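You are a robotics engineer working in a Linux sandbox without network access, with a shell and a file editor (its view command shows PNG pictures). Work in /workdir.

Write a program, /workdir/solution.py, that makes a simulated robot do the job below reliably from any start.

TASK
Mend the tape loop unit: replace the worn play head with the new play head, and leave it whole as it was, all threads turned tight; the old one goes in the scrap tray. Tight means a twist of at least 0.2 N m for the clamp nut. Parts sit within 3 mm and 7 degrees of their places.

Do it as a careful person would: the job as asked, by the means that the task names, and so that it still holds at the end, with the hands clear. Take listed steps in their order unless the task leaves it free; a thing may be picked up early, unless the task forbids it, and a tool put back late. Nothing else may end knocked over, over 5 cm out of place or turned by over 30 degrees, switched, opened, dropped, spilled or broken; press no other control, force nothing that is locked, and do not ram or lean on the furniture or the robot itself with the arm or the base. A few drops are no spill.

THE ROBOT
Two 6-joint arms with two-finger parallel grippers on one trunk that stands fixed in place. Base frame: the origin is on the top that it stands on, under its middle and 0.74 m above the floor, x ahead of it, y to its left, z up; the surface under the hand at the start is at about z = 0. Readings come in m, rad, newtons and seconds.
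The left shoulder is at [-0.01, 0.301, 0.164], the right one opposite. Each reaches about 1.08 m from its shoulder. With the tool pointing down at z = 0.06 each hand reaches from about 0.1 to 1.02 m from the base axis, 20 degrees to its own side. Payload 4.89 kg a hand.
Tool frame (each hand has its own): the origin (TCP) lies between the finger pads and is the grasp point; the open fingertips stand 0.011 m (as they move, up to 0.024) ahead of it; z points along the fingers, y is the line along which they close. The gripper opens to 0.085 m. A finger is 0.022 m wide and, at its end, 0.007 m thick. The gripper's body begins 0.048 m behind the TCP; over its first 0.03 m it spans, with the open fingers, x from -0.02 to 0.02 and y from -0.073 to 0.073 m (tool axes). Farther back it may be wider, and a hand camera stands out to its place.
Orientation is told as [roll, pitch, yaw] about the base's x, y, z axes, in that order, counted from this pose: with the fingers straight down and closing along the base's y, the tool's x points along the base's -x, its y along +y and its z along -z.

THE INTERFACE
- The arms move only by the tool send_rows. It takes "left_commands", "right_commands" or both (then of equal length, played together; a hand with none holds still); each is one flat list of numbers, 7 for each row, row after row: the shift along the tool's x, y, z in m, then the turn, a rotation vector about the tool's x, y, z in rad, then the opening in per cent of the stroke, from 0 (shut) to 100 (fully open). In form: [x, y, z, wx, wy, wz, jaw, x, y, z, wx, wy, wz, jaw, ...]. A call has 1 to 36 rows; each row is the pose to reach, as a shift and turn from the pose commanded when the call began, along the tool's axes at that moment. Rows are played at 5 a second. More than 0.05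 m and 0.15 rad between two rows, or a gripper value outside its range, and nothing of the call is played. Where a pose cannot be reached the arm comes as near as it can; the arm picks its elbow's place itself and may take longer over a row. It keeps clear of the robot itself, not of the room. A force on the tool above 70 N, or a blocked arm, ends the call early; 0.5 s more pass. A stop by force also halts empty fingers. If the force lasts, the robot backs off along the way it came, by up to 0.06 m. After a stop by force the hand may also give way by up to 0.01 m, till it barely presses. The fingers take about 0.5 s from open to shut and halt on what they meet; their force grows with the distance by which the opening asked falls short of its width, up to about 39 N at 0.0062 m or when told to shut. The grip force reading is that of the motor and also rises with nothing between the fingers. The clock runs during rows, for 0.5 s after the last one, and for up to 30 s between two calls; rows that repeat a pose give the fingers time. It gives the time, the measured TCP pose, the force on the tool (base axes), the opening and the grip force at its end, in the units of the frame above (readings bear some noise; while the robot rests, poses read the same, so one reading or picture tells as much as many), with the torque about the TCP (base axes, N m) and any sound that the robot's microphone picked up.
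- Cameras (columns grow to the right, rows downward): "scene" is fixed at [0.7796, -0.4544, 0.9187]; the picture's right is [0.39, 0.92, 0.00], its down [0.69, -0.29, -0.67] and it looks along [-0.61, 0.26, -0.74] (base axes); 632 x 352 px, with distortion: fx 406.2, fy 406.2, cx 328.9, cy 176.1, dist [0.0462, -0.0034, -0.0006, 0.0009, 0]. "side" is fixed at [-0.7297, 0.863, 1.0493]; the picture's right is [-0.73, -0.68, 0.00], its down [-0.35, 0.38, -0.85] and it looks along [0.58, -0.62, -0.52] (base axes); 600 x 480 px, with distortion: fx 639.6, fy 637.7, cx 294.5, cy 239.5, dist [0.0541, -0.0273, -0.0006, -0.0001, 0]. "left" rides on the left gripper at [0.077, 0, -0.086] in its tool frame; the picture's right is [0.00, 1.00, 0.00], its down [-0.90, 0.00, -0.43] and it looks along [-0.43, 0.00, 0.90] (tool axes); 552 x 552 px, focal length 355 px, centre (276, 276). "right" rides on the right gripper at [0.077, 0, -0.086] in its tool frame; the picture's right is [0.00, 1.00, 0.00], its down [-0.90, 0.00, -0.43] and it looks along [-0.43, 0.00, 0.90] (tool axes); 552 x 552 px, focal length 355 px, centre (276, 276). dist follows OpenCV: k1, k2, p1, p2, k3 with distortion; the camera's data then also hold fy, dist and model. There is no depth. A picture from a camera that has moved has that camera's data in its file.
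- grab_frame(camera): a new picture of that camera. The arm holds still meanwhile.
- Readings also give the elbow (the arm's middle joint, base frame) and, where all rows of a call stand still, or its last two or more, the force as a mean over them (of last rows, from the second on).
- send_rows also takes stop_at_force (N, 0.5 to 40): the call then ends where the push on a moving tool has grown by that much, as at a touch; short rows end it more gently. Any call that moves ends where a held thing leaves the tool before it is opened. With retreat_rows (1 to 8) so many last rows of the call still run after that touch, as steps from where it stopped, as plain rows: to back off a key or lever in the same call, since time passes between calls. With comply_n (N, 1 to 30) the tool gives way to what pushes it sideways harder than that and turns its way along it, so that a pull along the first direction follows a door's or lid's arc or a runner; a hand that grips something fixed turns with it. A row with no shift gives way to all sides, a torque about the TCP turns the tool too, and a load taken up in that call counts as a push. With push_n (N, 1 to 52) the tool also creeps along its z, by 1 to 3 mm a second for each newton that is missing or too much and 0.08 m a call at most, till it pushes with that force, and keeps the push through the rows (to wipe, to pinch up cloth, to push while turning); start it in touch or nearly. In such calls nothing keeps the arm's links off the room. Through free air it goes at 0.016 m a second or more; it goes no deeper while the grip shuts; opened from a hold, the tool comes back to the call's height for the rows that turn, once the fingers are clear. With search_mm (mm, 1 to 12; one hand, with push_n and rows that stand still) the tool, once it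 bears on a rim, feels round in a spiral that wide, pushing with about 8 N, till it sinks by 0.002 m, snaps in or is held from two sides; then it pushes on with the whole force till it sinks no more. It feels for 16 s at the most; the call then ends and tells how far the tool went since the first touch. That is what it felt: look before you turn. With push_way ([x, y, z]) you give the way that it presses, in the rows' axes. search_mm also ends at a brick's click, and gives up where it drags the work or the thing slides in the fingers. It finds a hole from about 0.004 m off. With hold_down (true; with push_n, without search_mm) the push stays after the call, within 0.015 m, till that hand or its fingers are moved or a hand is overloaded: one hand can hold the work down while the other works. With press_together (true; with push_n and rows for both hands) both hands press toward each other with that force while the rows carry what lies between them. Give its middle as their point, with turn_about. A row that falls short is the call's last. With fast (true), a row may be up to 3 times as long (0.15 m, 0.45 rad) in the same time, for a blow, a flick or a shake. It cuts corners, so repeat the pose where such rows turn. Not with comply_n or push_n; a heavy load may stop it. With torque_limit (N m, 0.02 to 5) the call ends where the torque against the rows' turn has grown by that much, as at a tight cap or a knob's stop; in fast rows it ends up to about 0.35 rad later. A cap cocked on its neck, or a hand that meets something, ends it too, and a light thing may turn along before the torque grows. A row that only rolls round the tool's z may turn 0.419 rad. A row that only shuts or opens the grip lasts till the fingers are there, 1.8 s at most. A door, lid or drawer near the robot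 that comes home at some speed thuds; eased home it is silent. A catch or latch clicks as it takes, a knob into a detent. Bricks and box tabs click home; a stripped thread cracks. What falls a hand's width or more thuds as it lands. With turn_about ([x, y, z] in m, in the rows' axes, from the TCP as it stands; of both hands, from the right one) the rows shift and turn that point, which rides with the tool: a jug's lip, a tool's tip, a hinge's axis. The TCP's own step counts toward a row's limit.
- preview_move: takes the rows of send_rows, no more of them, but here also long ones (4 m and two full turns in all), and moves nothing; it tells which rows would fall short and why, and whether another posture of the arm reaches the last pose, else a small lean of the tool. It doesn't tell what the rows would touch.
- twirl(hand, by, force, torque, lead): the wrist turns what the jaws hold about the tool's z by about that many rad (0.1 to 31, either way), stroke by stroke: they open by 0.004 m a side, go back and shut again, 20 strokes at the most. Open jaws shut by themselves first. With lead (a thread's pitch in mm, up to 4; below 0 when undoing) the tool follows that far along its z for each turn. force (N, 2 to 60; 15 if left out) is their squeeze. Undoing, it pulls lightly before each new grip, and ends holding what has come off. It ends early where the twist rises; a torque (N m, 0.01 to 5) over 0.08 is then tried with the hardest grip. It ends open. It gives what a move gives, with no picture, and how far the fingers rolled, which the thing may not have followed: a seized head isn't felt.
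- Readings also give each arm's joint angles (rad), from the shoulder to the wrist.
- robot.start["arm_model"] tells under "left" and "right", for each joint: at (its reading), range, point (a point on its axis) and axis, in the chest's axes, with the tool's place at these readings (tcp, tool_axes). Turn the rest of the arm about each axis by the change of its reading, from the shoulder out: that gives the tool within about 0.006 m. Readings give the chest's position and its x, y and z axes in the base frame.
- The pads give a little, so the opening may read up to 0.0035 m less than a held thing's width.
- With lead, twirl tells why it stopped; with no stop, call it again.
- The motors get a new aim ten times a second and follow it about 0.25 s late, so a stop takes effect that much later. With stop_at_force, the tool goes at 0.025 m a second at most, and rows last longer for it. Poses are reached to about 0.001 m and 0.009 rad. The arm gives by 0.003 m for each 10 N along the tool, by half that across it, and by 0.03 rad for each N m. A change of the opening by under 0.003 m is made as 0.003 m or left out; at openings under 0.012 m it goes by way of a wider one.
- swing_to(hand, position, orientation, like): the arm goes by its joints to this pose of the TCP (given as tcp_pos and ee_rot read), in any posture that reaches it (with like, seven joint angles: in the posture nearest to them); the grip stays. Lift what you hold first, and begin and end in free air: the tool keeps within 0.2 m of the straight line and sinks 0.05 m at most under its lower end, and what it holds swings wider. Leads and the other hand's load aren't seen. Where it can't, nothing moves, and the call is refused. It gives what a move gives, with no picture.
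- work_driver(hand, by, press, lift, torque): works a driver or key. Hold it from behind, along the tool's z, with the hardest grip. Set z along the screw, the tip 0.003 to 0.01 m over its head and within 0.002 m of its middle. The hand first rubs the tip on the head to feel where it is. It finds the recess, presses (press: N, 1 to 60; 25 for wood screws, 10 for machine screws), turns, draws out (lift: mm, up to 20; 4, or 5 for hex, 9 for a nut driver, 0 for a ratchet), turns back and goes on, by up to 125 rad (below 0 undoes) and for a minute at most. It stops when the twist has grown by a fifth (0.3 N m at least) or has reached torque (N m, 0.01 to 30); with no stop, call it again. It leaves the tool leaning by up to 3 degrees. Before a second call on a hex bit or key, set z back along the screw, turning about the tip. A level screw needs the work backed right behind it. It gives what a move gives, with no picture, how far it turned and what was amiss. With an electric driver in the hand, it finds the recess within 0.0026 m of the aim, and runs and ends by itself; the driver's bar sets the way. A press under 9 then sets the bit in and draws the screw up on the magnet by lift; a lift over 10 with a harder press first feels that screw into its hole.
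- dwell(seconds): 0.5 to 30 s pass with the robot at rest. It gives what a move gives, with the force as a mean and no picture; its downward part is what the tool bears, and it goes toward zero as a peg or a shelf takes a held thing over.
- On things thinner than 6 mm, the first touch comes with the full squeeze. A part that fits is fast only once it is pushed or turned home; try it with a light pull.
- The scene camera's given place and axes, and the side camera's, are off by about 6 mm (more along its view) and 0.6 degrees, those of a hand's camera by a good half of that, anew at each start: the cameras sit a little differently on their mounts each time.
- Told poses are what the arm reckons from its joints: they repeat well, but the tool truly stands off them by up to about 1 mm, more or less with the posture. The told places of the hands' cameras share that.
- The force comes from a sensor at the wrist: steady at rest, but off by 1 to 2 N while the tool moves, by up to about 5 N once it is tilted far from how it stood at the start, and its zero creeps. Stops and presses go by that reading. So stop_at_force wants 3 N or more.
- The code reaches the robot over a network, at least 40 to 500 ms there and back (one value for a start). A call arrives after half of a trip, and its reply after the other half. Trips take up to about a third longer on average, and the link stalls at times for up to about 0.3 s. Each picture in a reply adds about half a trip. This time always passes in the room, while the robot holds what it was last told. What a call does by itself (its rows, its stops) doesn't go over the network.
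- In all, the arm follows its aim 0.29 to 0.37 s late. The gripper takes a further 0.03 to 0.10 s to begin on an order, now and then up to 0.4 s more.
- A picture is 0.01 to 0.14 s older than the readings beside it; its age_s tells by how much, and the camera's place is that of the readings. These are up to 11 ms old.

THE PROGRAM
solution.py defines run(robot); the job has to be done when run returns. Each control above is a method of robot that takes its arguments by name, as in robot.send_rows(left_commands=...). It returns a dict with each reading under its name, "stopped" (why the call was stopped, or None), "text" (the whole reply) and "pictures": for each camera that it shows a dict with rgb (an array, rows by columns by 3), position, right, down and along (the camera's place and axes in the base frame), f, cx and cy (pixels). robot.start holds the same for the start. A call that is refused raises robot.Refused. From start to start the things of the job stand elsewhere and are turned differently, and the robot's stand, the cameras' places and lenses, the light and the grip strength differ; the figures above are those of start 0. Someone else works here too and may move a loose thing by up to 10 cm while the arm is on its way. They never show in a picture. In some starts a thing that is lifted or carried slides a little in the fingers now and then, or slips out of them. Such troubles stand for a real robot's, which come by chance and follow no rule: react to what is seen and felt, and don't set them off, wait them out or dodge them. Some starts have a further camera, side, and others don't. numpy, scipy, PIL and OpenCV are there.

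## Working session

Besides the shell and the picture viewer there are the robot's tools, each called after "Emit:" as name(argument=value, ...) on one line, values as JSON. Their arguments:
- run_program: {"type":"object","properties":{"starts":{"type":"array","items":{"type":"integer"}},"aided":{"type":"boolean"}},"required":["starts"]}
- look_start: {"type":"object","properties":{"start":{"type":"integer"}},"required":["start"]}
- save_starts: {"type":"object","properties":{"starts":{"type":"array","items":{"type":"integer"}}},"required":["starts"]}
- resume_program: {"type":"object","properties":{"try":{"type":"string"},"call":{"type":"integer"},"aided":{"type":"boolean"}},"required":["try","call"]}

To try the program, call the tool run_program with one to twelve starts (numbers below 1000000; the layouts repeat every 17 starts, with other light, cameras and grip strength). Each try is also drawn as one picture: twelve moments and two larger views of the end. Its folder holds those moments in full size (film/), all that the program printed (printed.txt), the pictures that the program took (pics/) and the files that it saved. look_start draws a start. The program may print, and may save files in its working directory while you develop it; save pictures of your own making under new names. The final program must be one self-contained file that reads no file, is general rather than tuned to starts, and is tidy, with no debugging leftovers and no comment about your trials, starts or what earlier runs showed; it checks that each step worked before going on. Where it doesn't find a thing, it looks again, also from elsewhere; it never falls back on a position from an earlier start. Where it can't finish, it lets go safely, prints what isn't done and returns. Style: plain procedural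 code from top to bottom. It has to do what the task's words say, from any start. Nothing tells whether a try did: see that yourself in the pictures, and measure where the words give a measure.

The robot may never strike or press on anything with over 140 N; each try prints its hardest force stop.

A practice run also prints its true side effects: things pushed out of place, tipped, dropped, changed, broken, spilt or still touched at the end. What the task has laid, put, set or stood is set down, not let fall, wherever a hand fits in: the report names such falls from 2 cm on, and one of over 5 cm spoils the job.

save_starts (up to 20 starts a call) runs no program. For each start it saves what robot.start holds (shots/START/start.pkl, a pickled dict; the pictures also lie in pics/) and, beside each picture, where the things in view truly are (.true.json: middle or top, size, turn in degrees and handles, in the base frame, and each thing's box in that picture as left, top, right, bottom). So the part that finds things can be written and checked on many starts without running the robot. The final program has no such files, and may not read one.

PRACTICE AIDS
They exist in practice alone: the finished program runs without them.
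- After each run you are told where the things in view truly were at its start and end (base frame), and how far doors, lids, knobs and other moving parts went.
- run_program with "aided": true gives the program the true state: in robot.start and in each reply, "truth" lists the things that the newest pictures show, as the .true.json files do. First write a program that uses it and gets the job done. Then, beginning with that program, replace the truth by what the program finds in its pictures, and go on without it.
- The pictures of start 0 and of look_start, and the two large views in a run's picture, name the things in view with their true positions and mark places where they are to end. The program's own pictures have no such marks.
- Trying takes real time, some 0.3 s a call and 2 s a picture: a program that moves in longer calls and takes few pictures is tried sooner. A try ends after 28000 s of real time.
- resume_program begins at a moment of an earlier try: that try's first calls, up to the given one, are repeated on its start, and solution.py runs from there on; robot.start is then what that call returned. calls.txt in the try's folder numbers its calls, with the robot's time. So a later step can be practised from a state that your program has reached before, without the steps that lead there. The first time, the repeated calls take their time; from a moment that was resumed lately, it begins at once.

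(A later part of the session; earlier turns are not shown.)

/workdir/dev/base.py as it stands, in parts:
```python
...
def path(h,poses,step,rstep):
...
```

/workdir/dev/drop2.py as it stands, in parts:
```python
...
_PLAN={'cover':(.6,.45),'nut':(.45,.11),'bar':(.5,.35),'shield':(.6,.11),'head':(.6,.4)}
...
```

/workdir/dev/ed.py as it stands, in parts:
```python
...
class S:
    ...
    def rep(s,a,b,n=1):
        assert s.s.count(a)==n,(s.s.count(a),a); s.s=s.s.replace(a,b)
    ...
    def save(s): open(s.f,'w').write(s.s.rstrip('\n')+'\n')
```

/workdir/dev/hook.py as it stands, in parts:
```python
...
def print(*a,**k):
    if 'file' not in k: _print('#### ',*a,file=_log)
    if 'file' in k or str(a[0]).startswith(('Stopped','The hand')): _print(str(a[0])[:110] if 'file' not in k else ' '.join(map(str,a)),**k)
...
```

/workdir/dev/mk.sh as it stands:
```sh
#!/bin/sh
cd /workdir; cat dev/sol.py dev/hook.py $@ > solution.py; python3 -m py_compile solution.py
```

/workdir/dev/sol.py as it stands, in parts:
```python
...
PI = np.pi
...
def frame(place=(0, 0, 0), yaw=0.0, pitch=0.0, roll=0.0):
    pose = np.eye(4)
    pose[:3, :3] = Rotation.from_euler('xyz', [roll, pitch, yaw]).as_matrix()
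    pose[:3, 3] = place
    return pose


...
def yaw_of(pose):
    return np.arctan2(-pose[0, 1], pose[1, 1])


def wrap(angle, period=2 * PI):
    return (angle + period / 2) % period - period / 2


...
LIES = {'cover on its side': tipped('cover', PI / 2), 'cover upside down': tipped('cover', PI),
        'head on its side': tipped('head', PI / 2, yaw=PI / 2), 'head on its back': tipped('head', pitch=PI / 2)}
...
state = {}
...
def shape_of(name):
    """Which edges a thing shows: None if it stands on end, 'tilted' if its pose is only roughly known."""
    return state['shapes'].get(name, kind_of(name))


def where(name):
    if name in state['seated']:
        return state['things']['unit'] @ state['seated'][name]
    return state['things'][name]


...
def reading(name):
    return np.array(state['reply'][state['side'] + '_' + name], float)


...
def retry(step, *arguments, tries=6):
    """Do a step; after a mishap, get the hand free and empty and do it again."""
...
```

View /workdir/tmp/m.png

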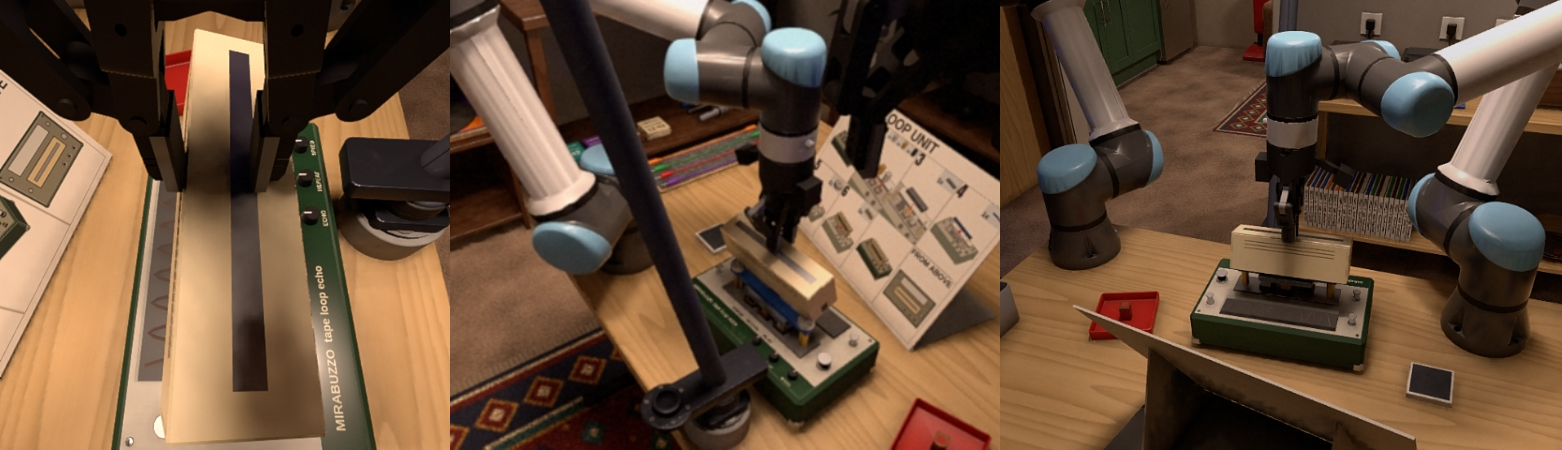

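```bash
cd /workdir/dev && cat ed.py; cat > e42.py <<'E'
from ed import S
s=S()
s.rep("""        known = known @ np.linalg.inv(LIES.get(shapes[0], frame()))
        levels = [known[2, 3]]
""","""        known = level_frame(known, shapes[0])
        levels = [known[2, 3]]
""")
s.rep("""                before = yaw_of(state['things'][name] @ np.linalg.inv(LIES.get(shape, frame())))
                yaw = before if 'nut' in name else before + wrap(yaw - before, period)
            found.append((quality, shape, frame([*pose[:2, 3], start[2, 3]], yaw) @ LIES.get(shape, frame())))
""","""                before = yaw_of(level_frame(state['things'][name], shape))
                yaw = before if 'nut' in name else before + wrap(yaw - before, period)
            pose = frame([*pose[:2, 3], start[2, 3]], yaw) @ LIES.get(shape, frame())
            if name == 'cover':
                # Its two sides look alike, but it rolls over far sooner than it turns end for end.
                pose = pose @ frame(yaw=PI * (pose[:3, 0] @ where(name)[:3, 0] < 0))
            found.append((quality, shape, pose))
""")
s.rep('''def find(name, views, centre, radius, known=None):
''','''def level_frame(pose, shape):
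    """The frame of a shape's edges for a part at this pose; the cover may lie on either side."""
    other_side = shape == 'cover on its side' and pose[2, 1] < 0
    return pose @ frame(yaw=PI * other_side) @ np.linalg.inv(LIES.get(shape, frame()))


def find(name, views, centre, radius, known=None):
''')
s.rep("""    if reading('grip_width') < 0.005 or (loose and reading('grasp_force') < 3):
""","""    narrowest = 0.044 if name == 'cover' and shape_of(name) != 'tilted' else 0.005
    if reading('grip_width') < narrowest or (loose and reading('grasp_force') < 3):
""")
s.rep("def retry(step, *arguments, tries=6):","def retry(step, *arguments, tries=8):")
s.save()
E
python3 e42.py && diff sol_050.py sol.py; cat drop.py; echo ------; cat drop2.py; echo ------; cat drop4.py; sed -n 80,120p hook.py
```

```text
import re
class S:
    def __init__(s,f='/workdir/dev/sol.py'): s.f=f; s.s=open(f).read()
    def rep(s,a,b,n=1):
        assert s.s.count(a)==n,(s.s.count(a),a); s.s=s.s.replace(a,b)
    def func(s,name,new):
        m=re.search(r'^def %s\([^\n]*\n(?:(?:[ ]+[^\n]*)?\n)*'%name,s.s,re.M); assert m,name
        s.s=s.s[:m.start()]+(new.strip('\n')+'\n\n\n' if new else '')+s.s[m.end():]
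    def save(s): open(s.f,'w').write(s.s.rstrip('\n')+'\n')
523a524,529
> def level_frame(pose, shape):
>     """The frame of a shape's edges for a part at this pose; the cover may lie on either side."""
>     other_side = shape == 'cover on its side' and pose[2, 1] < 0
>     return pose @ frame(yaw=PI * other_side) @ np.linalg.inv(LIES.get(shape, frame()))
> 
> 
538c544
<         known = known @ np.linalg.inv(LIES.get(shapes[0], frame()))
---
>         known = level_frame(known, shapes[0])
572c578
<                 before = yaw_of(state['things'][name] @ np.linalg.inv(LIES.get(shape, frame())))
---
>                 before = yaw_of(level_frame(state['things'][name], shape))
574c580,584
<             found.append((quality, shape, frame([*pose[:2, 3], start[2, 3]], yaw) @ LIES.get(shape, frame())))
---
>             pose = frame([*pose[:2, 3], start[2, 3]], yaw) @ LIES.get(shape, frame())
>             if name == 'cover':
>                 # Its two sides look alike, but it rolls over far sooner than it turns end for end.
>                 pose = pose @ frame(yaw=PI * (pose[:3, 0] @ where(name)[:3, 0] < 0))
>             found.append((quality, shape, pose))
684c694,695
<     if reading('grip_width') < 0.005 or (loose and reading('grasp_force') < 3):
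---
>     narrowest = 0.044 if name == 'cover' and shape_of(name) != 'tilted' else 0.005
>     if reading('grip_width') < narrowest or (loose and reading('grasp_force') < 3):
1483c1494
< def retry(step, *arguments, tries=6):
---
> def retry(step, *arguments, tries=8):

# ---- emulated drops (dev only)
_rng=np.random.default_rng()
_DR={'plan':None}
_rows_for=rows_for
def _over_unit(hand,m=0.02):
    p=between(state['things']['unit'],hand_pose(hand))[:3,3]
    return abs(p[0])<.15+m and -.078-m<p[1]<.102+m
_play=play
def play(hands,**options):
    pl=_DR['plan']
    if pl and state['held'] and state['held'][0]==pl[0] and pl[0] not in state['seated'] and not options and len(hands)>1:
        k=pl[1](hands)
        if k is not None:
            _DR['plan']=None; L('   DROP',pl[0],'at',_r(between(state['things']['unit'],hand_pose(hands[k]))[:3,3],d=0))
            lo=max(0,k-30)
            if lo: _play(hands[:lo])
            part=hands[lo:k+3]; part+= [part[-1]]*3
            cmd=_rows_for(part); rows=np.array(cmd['left_commands']).reshape(-1,7); rows[k-lo:,6]=min(100,100*(float(reading('grip_width'))+.008)/STROKE)
            state['reply']=state['robot'].send_rows(left_commands=rows.ravel().tolist()); state['aim']=measured()
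            state['opening']=0.0; _play([here()]); L('   DROP FAILED'); return _play(hands[k+2:] or hands[-1:])
    return _play(hands,**options)
def drop_at_lift(z0):
    def f(hands):
        ks=[k for k,h in enumerate(hands) if h[2]>z0()+0.036]
        return ks[0] if ks else None
    return f
def drop_on_way(sel):
    def f(hands):
        if np.ptp(np.array(hands)[:,:2],axis=0).max()<0.03: return None
        ks=[k for k,h in enumerate(hands) if sel(h)]
        return int(_rng.choice(ks)) if ks else None
    return f
_grasp=grasp
def grasp(name,grip,opening):
    _grasp(name,grip,opening); _DR['z0']=measured()[2,3]
------

# ---- random emulated drops in the real job (dev only)
_PLAN={'cover':(.6,.45),'nut':(.45,.11),'bar':(.5,.35),'shield':(.6,.11),'head':(.6,.4)}
_grasp2=grasp; _retry2=retry
def retry(step,*a,**k):
    _DR['armed']=True; return _retry2(step,*a,**k)
def grasp(name,grip,opening):
    _grasp2(name,grip,opening); _DR['plan']=None
    p,length=_PLAN[kind_of(name)]
    if _DR.get('armed') and _rng.random()<p and shape_of(name)==kind_of(name):
        _DR['armed']=False; z0=measured()[2,3]
        left=[0.035 if _rng.random()<.12 else _rng.uniform(.035,length)]
        def when(hands):
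            d=np.cumsum(np.linalg.norm(np.diff(np.array([here()]+list(hands))[:,:3],axis=0),axis=1))
            if d[-1]<left[0]: left[0]-=d[-1]; return None
            return int(np.argmax(d>=left[0]))
        _DR['plan']=(name,when)
_release2=release
def release(pose):
    _DR['plan']=None; _release2(pose)
------
_PLAN.update({'cover':(.4,.45),'nut':(.4,.11),'bar':(.4,.35),'shield':(.5,.11),'head':(.4,.4)})
_retry=retry
def retry(step,*a,**k):
    L('==== STEP',step.__name__,*a,'t',state['reply']['time']); return _retry(step,*a,**k)
_print=print
def print(*a,**k):
    if 'file' not in k: _print('#### ',*a,file=_log)
    if 'file' in k or str(a[0]).startswith(('Stopped','The hand')): _print(str(a[0])[:110] if 'file' not in k else ' '.join(map(str,a)),**k)
_run=run
def run(robot):
    try: _run(_Proxy(robot))
    except Exception: L(_tb.format_exc()); raise
    L('==== END t',state['reply']['time'],'mount',_r(to_twist(state['mount'])))
_co=carry_out
def carry_out(step,*a):
    try: return _co(step,*a)
    except Trouble: raise
    except Exception: L(_tb.format_exc()); raise
```

```bash
cd /workdir && grep -H "FIND cover" runs/04[0368]_start*/log.txt runs/03[13]_start*/log.txt | grep "cover on its side\|upside down" | grep "q 0\.[5-9]\|q 1" | cut -c1-190 | head -24
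```

```text
runs/043_start226/log.txt:   FIND cover r 0.049 q 0.53 cover on its side [321.7, 280.7, 38.0] -44.9 ERR [1.7, -0.3] 0.1 tilt 90 1.0s
runs/043_start226/log.txt:   FIND cover r 0.11 q 0.54 cover on its side [312.7, 290.2, 38.0] -43.6 ERR [-6.7, 8.7] 1.4 tilt 90 0.1s
runs/043_start226/log.txt:   FIND cover r 0.13 q 0.96 cover on its side [450.7, 395.9, 26.0] -0.4 ERR [0.4, 0.4] -0.4 tilt 90 0.8s
runs/043_start226/log.txt:   FIND cover r 0.11 q 0.99 cover on its side [450.5, 396.0, 26.0] -0.4 ERR [0.2, 0.5] -0.4 tilt 90 0.1s
runs/043_start227/log.txt:   FIND cover r 0.049 q 0.80 cover upside down [370.7, 234.2, 65.0] 99.5 ERR [0.7, 0.2] 0.5 tilt 180 1.2s
runs/043_start227/log.txt:   FIND cover r 0.008 q 0.91 cover upside down [370.9, 234.5, 65.0] -80.6 ERR [0.9, 0.5] 0.4 tilt 180 0.0s
runs/043_start227/log.txt:   FIND cover r 0.008 q 0.92 cover upside down [370.8, 234.5, 65.0] 99.5 ERR [0.8, 0.5] 0.5 tilt 180 0.0s
runs/043_start231/log.txt:   FIND cover r 0.049 q 0.89 cover on its side [411.8, 149.4, 26.0] -92.5 ERR [-0.7, 0.8] 0.5 tilt 90 1.0s
runs/043_start231/log.txt:   FIND cover r 0.13 q 0.87 cover on its side [402.7, 247.9, 26.0] -92.4 ERR [-0.8, 1.2] -0.4 tilt 90 0.9s
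runs/043_start231/log.txt:   FIND cover r 0.11 q 0.94 cover on its side [402.9, 247.7, 26.0] -92.4 ERR [-0.5, 1.0] -0.4 tilt 90 0.1s
runs/046_start238/log.txt:   FIND cover r 0.049 q 0.90 cover on its side [296.6, 187.8, 26.0] 91.5 ERR [1.1, -0.4] 0.5 tilt 90 0.7s
runs/046_start238/log.txt:   FIND cover r 0.11 q 0.87 cover on its side [296.9, 188.2, 26.0] 91.5 ERR [1.3, 0.0] 0.5 tilt 90 0.1s
runs/048_start241/log.txt:   FIND cover r 0.049 q 0.97 cover on its side [256.8, 117.5, 26.0] 90.1 ERR [0.3, -0.4] 0.1 tilt 90 0.9s
runs/048_start241/log.txt:   FIND cover r 0.13 q 0.93 cover on its side [264.8, -121.2, 26.0] 90.1 ERR [0.3, -0.1] 0.1 tilt 90 1.3s
runs/048_start241/log.txt:   FIND cover r 0.11 q 1.01 cover on its side [265.1, -121.2, 26.0] 90.2 ERR [0.6, -0.0] 0.2 tilt 90 0.1s
runs/048_start244/log.txt:   FIND cover r 0.049 q 0.94 cover on its side [308.5, 325.2, 26.0] 97.4 ERR [0.7, 0.4] 0.4 tilt 90 0.9s
runs/048_start244/log.txt:   FIND cover r 0.11 q 0.95 cover on its side [308.4, 324.8, 26.0] 97.3 ERR [0.6, -0.0] 0.3 tilt 90 0.1s
runs/048_start247/log.txt:   FIND cover r 0.049 q 0.53 cover on its side [388.8, 304.1, 26.0] -46.5 ERR [33.2, 30.8] -0.5 tilt 101 0.4s
runs/048_start247/log.txt:   FIND cover r 0.13 q 0.69 cover on its side [311.5, 231.1, 26.0] 133.4 ERR [3.1, 2.5] -0.6 tilt 101 0.6s
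runs/048_start247/log.txt:   FIND cover r 0.11 q 0.83 cover on its side [311.3, 231.3, 26.0] 133.7 ERR [2.8, 2.7] -0.3 tilt 101 0.1s
runs/048_start247/log.txt:   FIND cover r 0.13 q 0.86 cover upside down [438.6, 323.7, 65.0] -0.3  0.5s
runs/048_start247/log.txt:   FIND cover r 0.008 q 0.93 cover upside down [439.0, 323.8, 65.0] -0.1  0.0s
runs/048_start248/log.txt:   FIND cover r 0.049 q 0.68 cover on its side [226.3, 131.5, 107.5] 75.8 ERR [-0.2, -0.5] -0.2 tilt 90 1.1s
runs/048_start248/log.txt:   FIND cover r 0.008 q 0.78 cover on its side [225.8, 132.1, 107.5] 75.7 ERR [-0.7, 0.0] -0.3 tilt 90 0.0s
```

```bash
cd /workdir && cat > dev/drop5.py <<'E'

_PLAN.update({'cover':(1,.42),'nut':(0,.11),'bar':(0,.35),'shield':(0,.11),'head':(0,.4)})
_run5=run
def run(robot):
    if not robot.start.get('truth'): _PLAN['cover']=(0,.42)
    _run5(robot)
E
sh dev/mk.sh dev/drop.py dev/drop2.py dev/drop5.py && tail -8 solution.py && python3 - <<'E'
import sys; sys.path.insert(0,'/workdir/dev')
import sol,numpy as np
from sol import *
for shape in ('cover','cover on its side','cover upside down'):
    L=frame([.3,.2,.0],.7); p=L@LIES.get(shape,frame())
    for t in (0,PI):
        q=level_frame(p@frame(yaw=t),shape); print(shape,round(t,2),np.round(q[:3,3],4),round(q[2,2],3),round(yaw_of(q),3))
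E
```

```text
def release(pose):
    _DR['plan']=None; _release2(pose)

_PLAN.update({'cover':(1,.42),'nut':(0,.11),'bar':(0,.35),'shield':(0,.11),'head':(0,.4)})
_run5=run
def run(robot):
    if not robot.start.get('truth'): _PLAN['cover']=(0,.42)
    _run5(robot)
cover 0 [0.3 0.2 0. ] 1.0 0.7
cover 3.14 [0.3 0.2 0. ] 1.0 -2.442
cover on its side 0 [0.3 0.2 0. ] 1.0 0.7
cover on its side 3.14 [0.3 0.2 0. ] 1.0 0.7
cover upside down 0 [0.3 0.2 0. ] 1.0 0.7
cover upside down 3.14 [0.3 0.2 0. ] 1.0 -2.442
```

Emit:
run_program(starts=[251,252,253,254,255,256], aided=true)

```text
start 251: the program ran to its end; ended at 1452 s after 708 calls; force stops 0; side effects: none; picture: runs/053_start251/film.png
truly, at the start (base frame, m): tape loop unit middle [0.161, 0.075, 0.066], turned -85.0 degrees; new play head middle [0.2, 0.312, 0.027], turned -49.0 degrees; head cover middle [0.149, 0.074, 0.105], turned -85.0 degrees; echo leaflet middle [0.464, 0.12, 0.133], turned -99.0 degrees; purple mini plug middle [0.549, 0.557, 0.014], turned -90.0 degrees; purple mini lead middle [0.395, 0.557, 0.011]; red mini plug middle [0.549, 0.589, 0.014], turned -90.0 degrees; red mini lead middle [0.395, 0.589, 0.011]; green mini plug middle [0.549, 0.621, 0.014], turned -90.0 degrees; left lead board middle [0.395, 0.605, 0.004], turned -90.0 degrees; green mini lead middle [0.395, 0.621, 0.011]; orange mini plug middle [0.549, 0.653, 0.014], turned -90.0 degrees; orange mini lead middle [0.395, 0.653, 0.011]; spare head pad middle [0.23, 0.34, 0.006], turned -90.0 degrees
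truly, at the end (base frame, m): tape loop unit middle [0.161, 0.075, 0.066], turned -85.0 degrees; new play head middle [0.152, 0.038, 0.091], turned -85.0 degrees; head cover middle [0.149, 0.074, 0.105], turned -85.0 degrees; worn play head middle [0.232, -0.215, 0.019], turned -69.0 degrees; echo scrap top [0.235, -0.215, 0.004], turned -70.0 degrees; echo leaflet middle [0.464, 0.12, 0.133], turned -99.0 degrees; spare head pad middle [0.228, 0.341, 0.006], turned -92.0 degrees

start 252: the program ran to its end; ended at 1713 s after 912 calls; force stops 0; side effects: none; picture: runs/053_start252/film.png
truly, at the start (base frame, m): tape loop unit middle [0.184, 0.076, 0.066], turned -103.0 degrees; new play head middle [0.244, 0.344, 0.015], turned -164.0 degrees; head cover middle [0.172, 0.079, 0.105], turned -103.0 degrees; echo scrap top [0.236, -0.191, 0.004], turned -123.0 degrees; echo leaflet middle [0.495, 0.074, 0.133], turned -96.0 degrees; red kids t-shirt middle [0.452, -0.418, 0.044], its own corners (two of the hem, then the upper outer ends) [[0.446, -0.358, 0.01], [0.46, -0.419, 0.006], [0.349, -0.461, 0.005], [0.534, -0.371, 0.005]], the middle of its top edge [0.422, -0.463, 0.009], 16% lying open
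truly, at the end (base frame, m): tape loop unit middle [0.184, 0.076, 0.066], turned -103.0 degrees; new play head middle [0.164, 0.044, 0.091], turned -103.0 degrees; head cover middle [0.172, 0.079, 0.105], turned -103.0 degrees; worn play head middle [0.235, -0.188, 0.019], turned -122.0 degrees; echo scrap top [0.236, -0.191, 0.004], turned -123.0 degrees; spare head pad middle [0.237, 0.392, 0.006], turned -93.0 degrees; echo leaflet middle [0.501, 0.072, 0.133], turned -98.0 degrees

start 253: the program ran to its end; ended at 1394 s after 697 calls; force stops 0; side effects: none; picture: runs/053_start253/film.png
truly, at the start (base frame, m): tape loop unit middle [0.225, 0.116, 0.066], turned -79.0 degrees; new play head middle [0.261, 0.415, 0.009], turned 97.0 degrees; head cover middle [0.213, 0.113, 0.105], turned -79.0 degrees; echo scrap top [0.264, -0.169, 0.004], turned -92.0 degrees; echo leaflet middle [0.506, 0.101, 0.133], turned -90.0 degrees; purple mini plug middle [0.549, 0.607, 0.014], turned -90.0 degrees; red mini plug middle [0.549, 0.639, 0.014], turned -90.0 degrees; purple mini lead middle [0.395, 0.607, 0.011]; red mini lead middle [0.395, 0.639, 0.011]; green mini plug middle [0.549, 0.671, 0.014], turned -90.0 degrees; left lead board middle [0.395, 0.655, 0.004], turned -90.0 degrees; green mini lead middle [0.395, 0.671, 0.011]; orange mini plug middle [0.549, 0.703, 0.014], turned -90.0 degrees; orange mini lead middle [0.395, 0.703, 0.011]; purple mini plug middle [0.242, 0.607, 0.014], turned 90.0 degrees; red mini plug middle [0.242, 0.639, 0.014], turned 90.0 degrees
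truly, at the end (base frame, m): tape loop unit middle [0.225, 0.116, 0.066], turned -79.0 degrees; head cover middle [0.213, 0.113, 0.105], turned -79.0 degrees; worn play head middle [0.262, -0.168, 0.019], turned -91.0 degrees; echo scrap top [0.264, -0.169, 0.004], turned -92.0 degrees; echo leaflet middle [0.507, 0.1, 0.133], turned -90.0 degrees; spare head pad middle [0.208, 0.389, 0.006], turned -76.0 degrees

start 254: the program ran to its end; ended at 942 s after 578 calls; force stops 0; side effects: none; picture: runs/053_start254/film.png
truly, at the start (base frame, m): tape loop unit middle [0.214, 0.049, 0.066], turned -90.0 degrees; new play head middle [0.283, 0.32, 0.009], turned 80.0 degrees; head cover middle [0.202, 0.048, 0.105], turned -90.0 degrees; echo scrap top [0.225, -0.268, 0.004], turned -110.0 degrees; echo leaflet middle [0.488, 0.035, 0.133], turned -107.0 degrees; purple mini plug middle [0.549, 0.507, 0.014], turned -90.0 degrees; purple mini lead middle [0.395, 0.507, 0.011]; red mini plug middle [0.549, 0.539, 0.014], turned -90.0 degrees
truly, at the end (base frame, m): tape loop unit middle [0.214, 0.049, 0.066], turned -90.0 degrees; new play head middle [0.202, 0.012, 0.091], turned -90.0 degrees; head shield middle [0.201, 0.048, 0.103], turned -90.0 degrees; clamp bar middle [0.399, 0.248, 0.009], turned 45.0 degrees; clamp nut middle [0.266, 0.127, 0.088], turned -60.0 degrees; clamp nut middle [0.268, -0.028, 0.088], turned -120.0 degrees; head cover middle [0.486, 0.385, 0.033], turned -45.0 degrees; worn play head middle [0.222, -0.265, 0.019], turned -109.0 degrees; echo scrap top [0.225, -0.268, 0.004], turned -110.0 degrees; spare head pad middle [0.224, 0.33, 0.006], turned -99.0 degrees; purple mini lead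 middle [0.395, 0.507, 0.011]
Stopped, as the bar is nowhere to be seen. Not done: fit the bar; look the unit over; fit the right nut; fit t

start 255: the program ran to its end; ended at 1181 s after 627 calls; force stops 0; side effects: none; picture: runs/053_start255/film.png
truly, at the start (base frame, m): tape loop unit middle [0.196, -0.108, 0.066], turned -86.0 degrees; new play head middle [0.16, 0.183, 0.011], turned -86.0 degrees; head cover middle [0.184, -0.109, 0.105], turned -86.0 degrees; echo scrap top [0.24, -0.363, 0.004], turned -89.0 degrees; echo leaflet middle [0.463, -0.039, 0.133], turned -94.0 degrees; red kids t-shirt middle [0.452, -0.618, 0.044], its own corners (two of the hem, then the upper outer ends) [[0.446, -0.558, 0.01], [0.46, -0.619, 0.006], [0.349, -0.661, 0.005], [0.534, -0.571, 0.005]], the middle of its top edge [0.422, -0.663, 0.009], 16% lying open; merch bin middle [0.44, -0.613, 0.043], turned -90.0 degrees; scrap tray middle [0.24, -0.363, 0.011], turned -89.0 degrees
truly, at the end (base frame, m): tape loop unit middle [0.196, -0.108, 0.066], turned -86.0 degrees; new play head middle [0.187, -0.145, 0.091], turned -86.0 degrees; head cover middle [0.184, -0.109, 0.105], turned -86.0 degrees; worn play head middle [0.237, -0.361, 0.019], turned -89.0 degrees; echo scrap top [0.24, -0.363, 0.004], turned -89.0 degrees; purple mini lead middle [0.395, 0.407, 0.011]; red mini lead middle [0.395, 0.439, 0.011]; purple mini plug middle [0.242, 0.407, 0.014], turned 90.0 degrees; green mini lead middle [0.395, 0.471, 0.011]; left lead board middle [0.395, 0.455, 0.004], turned -90.0 degrees; red mini plug middle [0.242, 0.439, 0.014], turned 90.0 degrees; green mini plug middle [0.242, 0.471, 0.014], turned 90.0 degrees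; orange mini lead middle [0.395, 0.503, 0.011]

start 256: the program ran to its end; ended at 603 s after 1140 calls; force stops 0; side effects: none; picture: runs/053_start256/film.png
truly, at the start (base frame, m): tape loop unit middle [0.216, 0.124, 0.066], turned -90.0 degrees; new play head middle [0.219, 0.33, 0.009], turned 7.0 degrees; head cover middle [0.204, 0.124, 0.105], turned -90.0 degrees; echo scrap top [0.205, -0.172, 0.004], turned -63.0 degrees; echo leaflet middle [0.469, 0.101, 0.133], turned -80.0 degrees; purple mini plug middle [0.549, 0.607, 0.014], turned -90.0 degrees; red mini plug middle [0.549, 0.639, 0.014], turned -90.0 degrees; purple mini lead middle [0.395, 0.607, 0.011]; green mini plug middle [0.549, 0.671, 0.014], turned -90.0 degrees; red mini lead middle [0.395, 0.639, 0.011]
truly, at the end (base frame, m): tape loop unit middle [0.216, 0.124, 0.066], turned -90.0 degrees; new play head middle [0.142, 0.305, 0.009], turned 0.0 degrees; head cover middle [0.204, 0.124, 0.105], turned -90.0 degrees; echo scrap top [0.205, -0.172, 0.004], turned -63.0 degrees; echo leaflet middle [0.469, 0.101, 0.133], turned -80.0 degrees; spare head pad middle [0.216, 0.392, 0.006], turned -86.0 degrees
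Stopped, as the hand cannot get at the new head. Not done: stand the new head up; take off the cover; look the
```

```bash
cd /workdir && cp dev/sol_050.py solution.py; for s in 251 252 253 254 255 256; do echo == $s; grep -h "####\|DROP" runs/053_start$s/log.txt | cut -c1-130; done; echo; awk '/STEP refit bar/{f=1} f' runs/053_start254/log.txt | grep -v "^[0-9]* t[0-9]* travel\|^[0-9]* t[0-9]* survey\|PIC" | cut -c1-220 | head -30; echo; grep -n "STEP remove bar" -A22 runs/053_start254/log.txt | cut -c1-200
```

```text
== 251
   DROP cover at [-141.0, 164.0, 99.0]
####  Trying again, as the cover slipped out of the fingers.
   DROP cover at [-19.0, 36.0, 213.0]
####  Trying again, as the cover slipped out of the fingers.
== 252
   DROP cover at [-164.0, 55.0, 179.0]
####  Trying again, as the cover slipped out of the fingers.
####  Trying again, as the fingers met something on their way to the new head.
   DROP cover at [-200.0, 73.0, 166.0]
####  Trying again, as the cover slipped out of the fingers.
== 253
   DROP cover at [-131.0, 107.0, 178.0]
####  Trying again, as the cover slipped out of the fingers.
   DROP cover at [-281.0, 365.0, 81.0]
   DROP FAILED
####  Trying again, as the cover did not go into its seat.
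####  Trying again, as the cover slipped out of the fingers.
####  Trying again, as a move ended early: stopped in row 3 (left hand): the held thing left the tool; the commanded pose is now t
== 254
   DROP cover at [-0.0, 0.0, 168.0]
####  Trying again, as the cover slipped out of the fingers.
####  Trying again, as the new head slipped out of the fingers.
####  Trying again, as the bar slipped out of the fingers.
####  Stopped, as the bar is nowhere to be seen. Not done: fit the bar; look the unit over; fit the right nut; fit the left nut; f
== 255
   DROP cover at [-155.0, 56.0, 179.0]
####  Trying again, as the cover slipped out of the fingers.
   DROP cover at [-364.0, 136.0, 99.0]
####  Trying again, as the cover slipped out of the fingers.
== 256
####  Trying again, as the fingers did not close on the new head.
####  Stopped, as the hand cannot get at the new head. Not done: stand the new head up; take off the cover; look the unit over; ta

==== STEP refit bar t 743.8
   FIND bar r 0.11 q 1.03 bar [394.7, 251.3, 0.0] 44.6 ERR [-1.3, 0.3] -0.4 tilt 0 0.0s
437 t750 move<line_up<grasp 2  [394.3, 251.1, 93.2] [0.0, 0.78] F [-0.2, 0.0, -0.9] T 0.03 w 34.3  
438 t754 move<grasp<grasp 14 {'stop_at_force': 6} [394.4, 251.6, 25.8] [0.0, 0.78] F [-0.1, -0.2, 0.0] T 0.0 w 34.3  
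439 t755 set_opening<grasp<grasp 1  [394.9, 250.8, 25.7] [0.0, 0.78] F [0.2, 0.2, -0.2] T 0.03 w 17.8  
440 t757 set_opening<take<fit_in 1  [395.0, 250.8, 25.7] [0.0, 0.78] F [0.1, 0.4, -0.1] T 0.06 w 17.8 IH [-1.0, -1.0, -1.0] y0 t0 
441 t758 move<rise<take 3  [394.7, 250.8, 40.7] [0.0, 0.78] F [-0.1, 0.2, -1.6] T -0.01 w 17.8 IH [-1.0, -1.0, 0.0] y0 t0 
####  Trying again, as the bar slipped out of the fingers.
444 t761 move<rise<empty_hand 3  [394.7, 250.9, 121.6] [0.0, 0.78] F [-0.3, 0.6, -1.2] T -0.02 w 14.3  
   OUTLINE bar r 0.2 q 0.53 [480.0, 369.0, 68.0] tilt 53 ERR [81.0, 121.0, 59.0] tilt 90 2.2s
   OUTLINE bar r 0.5 q 0.72 [480.0, 369.0, 63.0] tilt 58 ERR [81.0, 121.0, 54.0] tilt 90 2.2s
   FIND bar r 0.02 q 0.13 bar [405.6, 248.3, 0.0] 45.2 ERR [6.6, 0.3] 0.2 tilt 90 0.1s
   FIND bar r 0.046 q 0.01 bar [466.3, 325.0, 0.0] 53.9 ERR [67.3, 77.0] 8.9 tilt 90 0.1s
   FIND bar r 0.2 q 0.07 bar [401.2, 248.0, 0.0] 49.0 ERR [2.2, -0.0] 4.0 tilt 90 0.2s
   FIND bar r 0.5 q 0.20 bar [399.4, 243.9, 0.0] 44.3  1.5s
   FIND bar r 0.5 q 0.14 bar [400.9, 247.0, 0.0] 45.0 ERR [1.9, -1.0] -0.0 tilt 90 1.6s
516 t850 set_opening<shove<slide_clear 1  [535.1, 392.9, 142.1] [0.0, -1.18] F [-0.3, 0.3, -0.4] T 0.02 w 0.0  
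517 t854 move<shove<slide_clear 14 {'stop_at_force': 4} [535.3, 392.8, 90.0] [0.0, -1.18] F [0.1, 0.1, 0.4] T 0.02 w 0.0  
518 t862 move<shove<slide_clear 36 {'stop_at_force': 10} [369.9, 323.5, 90.1] [0.0, -1.18] F [0.6, 0.8, -0.6] T 0.02 w 0.0  
519 t865 move<shove<slide_clear 14 {'stop_at_force': 10} [306.2, 296.6, 89.8] [0.0, -1.18] F [-0.3, 0.8, 0.3] T 0.02 w 0.0  
520 t866 move<shove<slide_clear 1  [310.5, 298.1, 89.7] [0.0, -1.18] F [0.4, 0.5, -0.4] T 0.04 w 0.0  
521 t867 move<rise<slide_clear 1  [310.4, 298.1, 89.6] [0.0, -1.18] F [0.2, 0.4, -0.2] T 0.02 w 0.0  
   OUTLINE bar r 0.2 q -0.00 [487.0, 264.0, 96.0] tilt 67 ERR [88.0, 16.0, 87.0] tilt 90 3.2s
   OUTLINE bar r 0.5 q -0.00 [657.0, 208.0, 146.0] tilt 63 ERR [258.0, -40.0, 137.0] tilt 90 2.9s
   FIND bar r 0.2 q 0.27 bar [398.2, 247.0, 0.0] 45.2 ERR [-0.8, -1.0] 0.2 tilt 90 0.3s
   FIND bar r 0.5 q 0.19 bar [399.5, 243.8, 0.0] 44.2  1.9s
   FIND bar r 0.5 q 0.12 bar [401.1, 247.2, 0.0] 44.9 ERR [2.1, -0.8] -0.1 tilt 90 1.9s
####  Stopped, as the bar is nowhere to be seen. Not done: fit the bar; look the unit over; fit the right nut; fit the left nut; fit the cover.
576 t940 move<rise<empty_hand 1  [419.7, 500.0, 419.0] [0.35, 0.6] F [-0.8, 0.4, -0.9] T 0.06 w 84.7  
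==== END t 942.0 mount [-0.8, 0.4, 2.3, 0.8, 0.9, 1.3]

211:==== STEP remove bar t 423.4
212-231 t428 travel<go_over<approach 16  [201.3, 50.1, 184.2] [-0.0, -1.57] F [0.0, 0.2, -0.7] T 0.01 w 85.1  
213-232 look<look<confirm PIC 43
214-   FIND unit r 0.11 q 0.91 unit [200.6, 50.3, 0.0] -89.8 ERR [-1.4, 1.3] 0.2 tilt 0 0.1s
215-233 t429 move<line_up<grasp 2  [201.2, 50.0, 184.1] [0.0, -1.57] F [0.1, 0.1, -0.6] T -0.01 w 34.3  
216-234 t432 move<grasp<grasp 11 {'stop_at_force': 6} [200.8, 50.9, 134.4] [0.0, -1.57] F [0.4, 0.9, -0.9] T 0.0 w 34.3  
217-235 t433 set_opening<grasp<grasp 1  [200.8, 50.9, 134.5] [0.0, -1.57] F [0.0, 0.4, -0.9] T 0.01 w 17.8  
218-236 t434 set_opening<take<remove 1  [200.8, 50.9, 134.5] [0.0, -1.57] F [-0.1, 0.5, 0.4] T 0.06 w 17.8 IH [-1.0, 0.0, -0.0] y-0 t0 
219-237 t436 move<take<remove 7  [200.9, 50.4, 146.2] [0.0, -1.57] F [0.7, 0.4, -1.7] T 0.01 w 17.8 IH [-2.0, 0.0, 0.0] y-0 t0 
220-238 t438 move<rise<take 5  [200.8, 50.7, 173.5] [0.0, -1.57] F [0.0, 0.4, -1.7] T 0.0 w 17.8 IH [-2.0, 0.0, -0.0] y-0 t0 
221-240 t446 travel<bring_over<lay_down 36  [377.9, 258.5, 112.8] [0.0, 0.57] F [-0.5, 0.7, -1.5] T 0.0 w 17.8 IH [-1.0, -1.0, -0.0] y1 t0 
222-241 t449 travel<bring_over<lay_down 8  [394.8, 248.9, 40.6] [0.0, 0.78] F [-0.2, 0.8, -0.9] T 0.02 w 17.8 IH [-2.0, -1.0, -0.0] y0 t0 
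223-242 t450 move<line_up<lower_onto 2  [394.2, 249.8, 40.4] [0.0, 0.78] F [-0.4, 0.2, -1.0] T 0.01 w 17.8 IH [-2.0, -0.0, -1.0] y0 t0 
224-243 t452 move<lower_onto<lay_down 14 {'stop_at_force': 4} [394.0, 249.9, 26.1] [0.0, 0.78] F [-0.6, 0.2, -0.2] T 0.0 w 17.8 IH [-2.0, -1.0, -1.0] y0 t0 stopped in row 7 (left hand): the force on t
225-244 t453 set_opening<release<release 1  [393.9, 249.9, 26.1] [0.0, 0.78] F [-0.4, 0.2, -0.6] T 0.0 w 32.5  
226-245 t455 move<rise<release 5  [394.1, 249.4, 94.3] [0.0, 0.78] F [-0.2, 0.3, -1.0] T -0.01 w 32.5  
227-==== STEP record_unit t 454.6
228-247 t458 travel<look_round_unit<record_unit 12  [202.6, 1.7, 225.9] [0.1, 1.58] F [0.3, 0.8, -1.0] T -0.01 w 85.1  
229-248 look<look<look_round_unit PIC 44
230-250 t462 travel<look_round_unit<record_unit 16  [184.8, 50.1, 227.3] [0.1, 0.01] F [-0.4, 0.4, -0.9] T 0.0 w 85.1  
231-251 look<look<look_round_unit PIC 45
232-253 t467 travel<look_round_unit<record_unit 16  [200.6, 97.3, 227.6] [0.1, -1.56] F [-0.1, -0.2, -0.7] T 0.02 w 85.1  
233-254 look<look<look_round_unit PIC 46
```

```bash
cd /workdir && grep -c preview: runs/053_start256/log.txt; awk '/STEP approach/{f=1} f' runs/053_start256/log.txt | grep -v "preview:\|travel<look_at\|PIC" | cut -c1-200 | head -70
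```

```text
1020
==== STEP approach new head t 53.3
120 t90 travel<go_over<approach 12  [216.5, 331.2, 97.6] [0.35, -0.97] F [-0.2, -0.4, -0.1] T -0.01 w 85.3  
   FIND new head r 0.11 q 0.60 head on its side [216.5, 345.4, 9.0] 0.1 ERR [-2.5, 0.4] -6.9 tilt 90 0.0s
122 t92 move<line_up<grasp 2  [216.8, 331.0, 97.7] [0.35, -0.97] F [-0.3, -0.6, 0.1] T -0.01 w 51.2  
   !!MOVED new play head [0.219, 0.33, 0.009] 7.0 90 -> [0.142, 0.305, 0.009] 0.0 90
123 t96 move<grasp<grasp 13 {'stop_at_force': 6} [216.4, 330.5, 36.5] [0.35, -0.96] F [-0.2, 0.2, -0.2] T 0.02 w 51.2  
124 t98 set_opening<grasp<grasp 1  [216.4, 330.5, 36.5] [0.35, -0.97] F [-0.3, -0.2, 0.1] T -0.01 w 0.0  
125 t99 set_opening<grasp<grasp 1  [216.4, 330.5, 36.5] [0.35, -0.97] F [-0.2, 0.1, 0.2] T 0.01 w 51.2  
####  Trying again, as the fingers did not close on the new head.
126 t102 move<rise<empty_hand 7  [215.9, 330.4, 98.1] [0.35, -0.97] F [0.1, -0.3, -0.6] T -0.01 w 51.2  
   FIND new head r 0.13 q 0.18 head on its back [211.7, 412.5, 23.0] 5.7 ERR [84.7, 109.0] 5.7 tilt 90 0.3s
134 t113 travel<compare<hunt 15  [200.2, 74.1, 227.2] [0.1, 1.58] F [0.7, 0.4, 0.1] T -0.01 w 85.3  
137 t119 travel<compare<hunt 16  [182.9, 121.0, 226.7] [0.1, 0.01] F [0.4, -0.1, 0.2] T 0.0 w 85.3  
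140 t124 travel<compare<hunt 16  [199.5, 168.1, 227.4] [0.1, -1.56] F [0.0, -0.3, 0.4] T 0.0 w 85.3  
143 t129 travel<compare<hunt 16  [216.1, 121.3, 227.4] [0.1, -3.13] F [0.1, 0.3, 0.3] T 0.0 w 85.3  
146 t137 travel<compare<hunt 28  [549.9, 350.1, 420.6] [0.3, 0.0] F [0.3, -0.1, -0.2] T 0.0 w 85.3  
149 t140 travel<compare<hunt 8  [360.4, 330.0, 419.6] [0.2, 0.0] F [0.9, 0.3, -0.1] T 0.02 w 85.3  
152 t145 travel<compare<hunt 12  [298.8, -0.2, 419.9] [0.15, -0.0] F [0.4, 0.5, 0.3] T 0.03 w 85.3  
155 t148 travel<compare<hunt 8  [269.6, -220.4, 359.8] [0.15, -0.0] F [0.1, 0.4, 0.1] T 0.02 w 85.3  
   OUTLINE new head r 0.2 q 1.78 [143.0, 305.0, 20.0] tilt 46 ERR [1.0, 0.0, 11.0] tilt 90 2.1s
   FIND new head r 0.019 q 0.04 head on its back [151.2, 299.2, 11.0] -48.8 ERR [19.1, -17.1] 41.2 tilt 90 0.0s
302 t222 travel<drag<slide_clear 8  [155.9, 299.6, 121.0] [0.35, -0.8] F [0.5, -0.6, 0.2] T 0.02 w 85.3  
303 t224 set_opening<drag<slide_clear 1  [156.0, 299.7, 121.0] [0.35, -0.79] F [0.4, -0.2, -0.2] T 0.01 w 0.0  
304 t229 move<drag<slide_clear 26 {'stop_at_force': 4} [156.3, 299.4, 57.4] [0.35, -0.79] F [0.5, -0.1, 0.6] T 0.03 w 0.0  stopped in row 24 (left hand): the force on the tool changed by as much as wa
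305 t232 drag<slide_clear<approach 7 {'push_n': 5, 'push_way': [-0.34195826345027663, 0.0018794290288694782, 0.9397132614817121], 'stop_at_force': 15} [177.0, 320.0, 52.8] [0.35, -0.79] F [0.0, -0.5, 
306 t234 move<rise<slide_clear 7  [176.5, 320.3, 120.5] [0.35, -0.79] F [0.2, -0.2, -0.5] T 0.01 w 0.0  
308 t240 travel<compare<hunt 22  [199.1, 74.5, 226.3] [0.09, 1.58] F [0.7, 0.9, 0.1] T -0.01 w 85.3  
311 t246 travel<compare<hunt 16  [183.0, 121.0, 226.1] [0.09, 0.01] F [0.3, 0.1, 0.3] T 0.0 w 85.3  
314 t251 travel<compare<hunt 16  [199.4, 167.6, 226.8] [0.1, -1.56] F [0.1, 0.3, 0.1] T 0.01 w 85.3  
317 t256 travel<compare<hunt 16  [216.3, 121.8, 226.9] [0.1, -3.13] F [0.4, 0.6, 0.1] T -0.01 w 85.3  
320 t264 travel<compare<hunt 28  [549.7, 349.6, 420.5] [0.3, 0.0] F [0.6, 0.0, -0.2] T 0.0 w 85.3  
323 t267 travel<compare<hunt 8  [360.3, 329.7, 419.9] [0.2, 0.0] F [0.7, 0.2, 0.2] T 0.01 w 85.3  
326 t272 travel<compare<hunt 12  [299.5, -0.2, 420.3] [0.15, -0.0] F [0.3, 0.4, 0.7] T 0.01 w 85.3  
329 t275 travel<compare<hunt 8  [269.9, -220.0, 359.8] [0.15, -0.0] F [0.5, 0.4, 0.1] T 0.02 w 85.3  
   OUTLINE new head r 0.2 q 1.79 [144.0, 305.0, 21.0] tilt 50 ERR [2.0, -0.0, 12.0] tilt 90 2.1s
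   FIND new head r 0.019 q 0.04 head on its back [151.0, 300.7, 11.0] -43.8 ERR [19.8, -14.7] -43.8 tilt 90 0.1s
####  Stopped, as the hand cannot get at the new head. Not done: stand the new head up; take off the cover; look the unit over; take off the left nut; take off the right nut; take off the bar; look th
1138 t599 move<rise<empty_hand 1  [146.2, 266.6, 146.0] [0.5, -1.5] F [-0.3, -0.1, 0.1] T -0.02 w 85.3  
1140 t603 travel<let_go 14  [359.7, 329.3, 420.5] [0.2, 0.0] F [0.5, -0.1, 0.2] T -0.02 w 85.3  
==== END t 603.0 mount [0.7, 3.1, 1.3, -2.1, -5.9, 2.4]
```

```bash
cd /workdir && grep "preview:" runs/053_start256/log.txt | sed 's/^[0-9]* //; s/[0-9]\+/N/g' | sort | uniq -c | sort -rn | head -5; awk '/STEP approach/{f=1} f' runs/053_start256/log.txt | grep "PIC\|look_at" | cut -c1-120 | head -24; awk '/bar slipped/{f=1} f' runs/053_start254/log.txt | grep "PIC" | head -16 | tr '\n' ';'; grep -n "^44[0-4] " runs/053_start254/log.txt | cut -c1-250; grep -n "MOVED" runs/053_start254/log.txt | cut -c1-200
```

```text
    413 preview:  row N, N, N, N (row N: the arm would meet the robot's body; short b
    171 preview:  row N, N, N, N, N, N (row N: the arm would meet the robot's body;
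    114 preview:  row N, N, N, N, N (row N: the arm would meet the robot's body; sho
     76 preview:  row N, N, N, N, N, N, N (row N: the arm would meet the robot's b
     53 preview:  row N, N, N, N (row N: the arm would meet the robot's body; short by 
121 look<look<confirm PIC 11
128 t105 travel<look_at<hunt 8  [214.5, 346.0, 142.8] [0.2, -0.44] F [0.6, -0.1, 0.0] T 0.0 w 85.3  
129 look<look<look_at PIC 12
131 t108 travel<look_at<hunt 8  [214.6, 345.0, 142.6] [0.2, 0.25] F [0.9, 0.0, 0.3] T 0.01 w 85.3  
132 look<look<look_at PIC 13
135 look<look<compare PIC 14
138 look<look<compare PIC 15
141 look<look<compare PIC 16
144 look<look<compare PIC 17
147 look<look<compare PIC 18
150 look<look<compare PIC 19
153 look<look<compare PIC 20
156 look<look<compare PIC 21
161 t156 travel<look_at<compare 16  [174.7, 283.6, 150.4] [0.5, -0.6] F [0.7, -0.2, -0.7] T 0.03 w 85.3  
162 look<look<look_at PIC 22
167 t162 travel<look_at<compare 10  [209.0, 325.6, 199.4] [0.8, 0.3] F [0.9, -0.7, -1.2] T -0.11 w 85.3  
168 look<look<look_at PIC 23
173 t168 travel<look_at<compare 18  [146.3, 267.3, 145.4] [0.5, -1.5] F [-0.7, 0.0, -0.4] T -0.03 w 85.3  
174 look<look<look_at PIC 24
309 look<look<compare PIC 25
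312 look<look<compare PIC 26
315 look<look<compare PIC 27
318 look<look<compare PIC 28
321 look<look<compare PIC 29
447 look<look<compare PIC 91;450 look<look<compare PIC 92;453 look<look<compare PIC 93;456 look<look<compare PIC 94;459 look<look<compare PIC 95;462 look<look<compare PIC 96;465 look<look<compare PIC 97;468 look<look<compare PIC 98;471 look<look<look_at PIC 99;474 look<look<look_at PIC 100;477 look<look<look_at PIC 101;480 look<look<look_at PIC 102;483 look<look<look_at PIC 103;486 look<look<look_at PIC 104;489 look<look<look_at PIC 105;492 look<look<survey PIC 106;402:440 t757 set_opening<take<fit_in 1  [395.0, 250.8, 25.7] [0.0, 0.78] F [0.1, 0.4, -0.1] T 0.06 w 17.8 IH [-1.0, -1.0, -1.0] y0 t0 
403:441 t758 move<rise<take 3  [394.7, 250.8, 40.7] [0.0, 0.78] F [-0.1, 0.2, -1.6] T -0.01 w 17.8 IH [-1.0, -1.0, 0.0] y0 t0 
404:443 t760 travel<bring_over<fit_in 35  [394.5, 251.1, 92.3] [0.0, 0.78] F [-0.1, 0.3, -1.1] T 0.0 w 14.3 IH [-1.0, -5.0, 62.0] y0 t90 stopped in row 4 (left hand): the held thing left the tool; the commanded pose is now the measured one
406:444 t761 move<rise<empty_hand 3  [394.7, 250.9, 121.6] [0.0, 0.78] F [-0.3, 0.6, -1.2] T -0.02 w 14.3  
```

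```bash
cd /workdir && cat dev/show.py; cat dev/t16.py; cat dev/t32.py
```

```text
# show.py run:pics ... plain pictures
from tu import *
ims=[]; S=int(os.environ.get('SZ',400))
for a in sys.argv[1:]:
    r,ns=a.split(':'); r=r.replace('_','_start')
    for n in ns.split(','):
        im=cv2.imread('/workdir/runs/%s/v%03d.png'%(r,int(n)))[::-1,::-1]; im=np.ascontiguousarray(cv2.resize((255*(im/255)**.7).astype(np.uint8),(S,S),interpolation=cv2.INTER_AREA))
        cv2.putText(im,r+' '+n,(3,14),0,.5,(255,255,0),1); ims.append(im)
sheet(ims,int(os.environ.get('C',3)))
# t16.py run:k [...]  replay the k-th compare of a run; SHOW=1 draws
from tu import *
import sol as M, re
from sol import *
def compares(run):
    out=[]; cur=[]
    for l in open(f'/workdir/runs/{run}/log.txt'):
        m=re.search(r'look<look<compare PIC (\d+)',l)
        if m: cur.append(int(m[1]))
        elif l.startswith('   OUTLINE') and cur: out.append((l[11:].split(' r 0')[0],cur)); cur=[]
    return out
def load_compare(run,k):
    name,pics=compares(run)[k]
    d=pickle.load(open(f'/workdir/runs/{run}/v{pics[0]:03d}.pkl','rb'))
    refs=d['refs']['near pictures']+d['refs']['far pictures']; pairs=[]
    for n in pics:
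        h=pickle.load(open(f'/workdir/runs/{run}/v{n:03d}.pkl','rb'))['hand']
        r=min(refs,key=lambda r:np.linalg.norm(np.r_[r[2][:3]-h[:3],.1*wrap(r[2][3]-h[3])]))
        pairs.append((dict(loadv(M,run,r[0]),places=r[1]),loadv(M,run,n)))
    state['random']=np.random.default_rng(0)
    return name,pairs
TN={'cover':'head cover','nut':'clamp nut','bar':'clamp bar','shield':'head shield'}
def truth(name,views,c):
    tn=TN.get(kind_of(name),name.replace('head','play head'))
    tr=[x for v in views for x in v['truth'] if x['name']==tn]
    return min(tr,key=lambda x:np.linalg.norm(x['centre']-c)) if tr else None
if __name__=='__main__':
  ims=[]
  for a in sys.argv[1:]:
    run,k=a.split(':'); run=run.replace('_','_start')
    for k in (range(len(compares(run))) if k=='*' else [int(k)]):
        name,pairs=load_compare(run,k); views=[v for _,v in pairs]; last=middle_of(name,where(name))+[0,0,.015]
        votes=[changes(v,o,name) for o,v in pairs]; txt=f'{run[:3]}_{run[9:]}:{k} {name}'
        for r in (.2,.45)[:1+int(os.environ.get('WIDE',1))]:
            pose,q=fit_outline(name,views,votes,last,r); c=middle_of(name,pose); t=truth(name,views,c)
            txt+=' | q %.2f tilt %.0f %s %s'%(q,np.degrees(np.arccos(abs(pose[2,2]))),t and ((c-t['centre'])*1000).round(),t and t['tilt'])
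            if r==.2: p0=pose
        print(txt)
        for v,w in zip(views,votes):
            im=np.ascontiguousarray((255*(v['rgb'][:,:,::-1]/255)**.7*(.5+.5*v['free'][...,None])).astype(np.uint8))
            cs,_=cv2.findContours((w>.3).astype(np.uint8),cv2.RETR_LIST,cv2.CHAIN_APPROX_SIMPLE); cv2.drawContours(im,cs,-1,(0,255,0),1)
            for p,col in ((p0,(0,0,255)),(pose,(255,0,0)))[::-1]: cv2.polylines(im,[cv2.convexHull(project(v,apply(p,body_of(name))).clip(-3000,3000).astype(np.int32))],True,col,2)
            ims.append(cv2.resize(im[::-1,::-1],(300,300),interpolation=cv2.INTER_AREA))
  if ims: sheet(ims[:16],4)
from t16 import *
for a in sys.argv[1:]:
    run,k=a.split(':'); run=run.replace('_','_start')
    for k in (range(len(compares(run))) if k=='*' else [int(k)]):
        name,pairs=load_compare(run,k); views=[v for _,v in pairs]; last=middle_of(name,where(name))
        votes=[changes(v,o,name) for o,v in pairs]
        pose,q=fit_outline(name,views,votes,last+[0,0,.015],.2); c=middle_of(name,pose); t=truth(name,views,c)
        print(run,k,name,'from',(last*1000).round(),'q %.2f'%q,(c*1000).round(),t and ((c-t['centre'])*1000).round(),flush=True)
```

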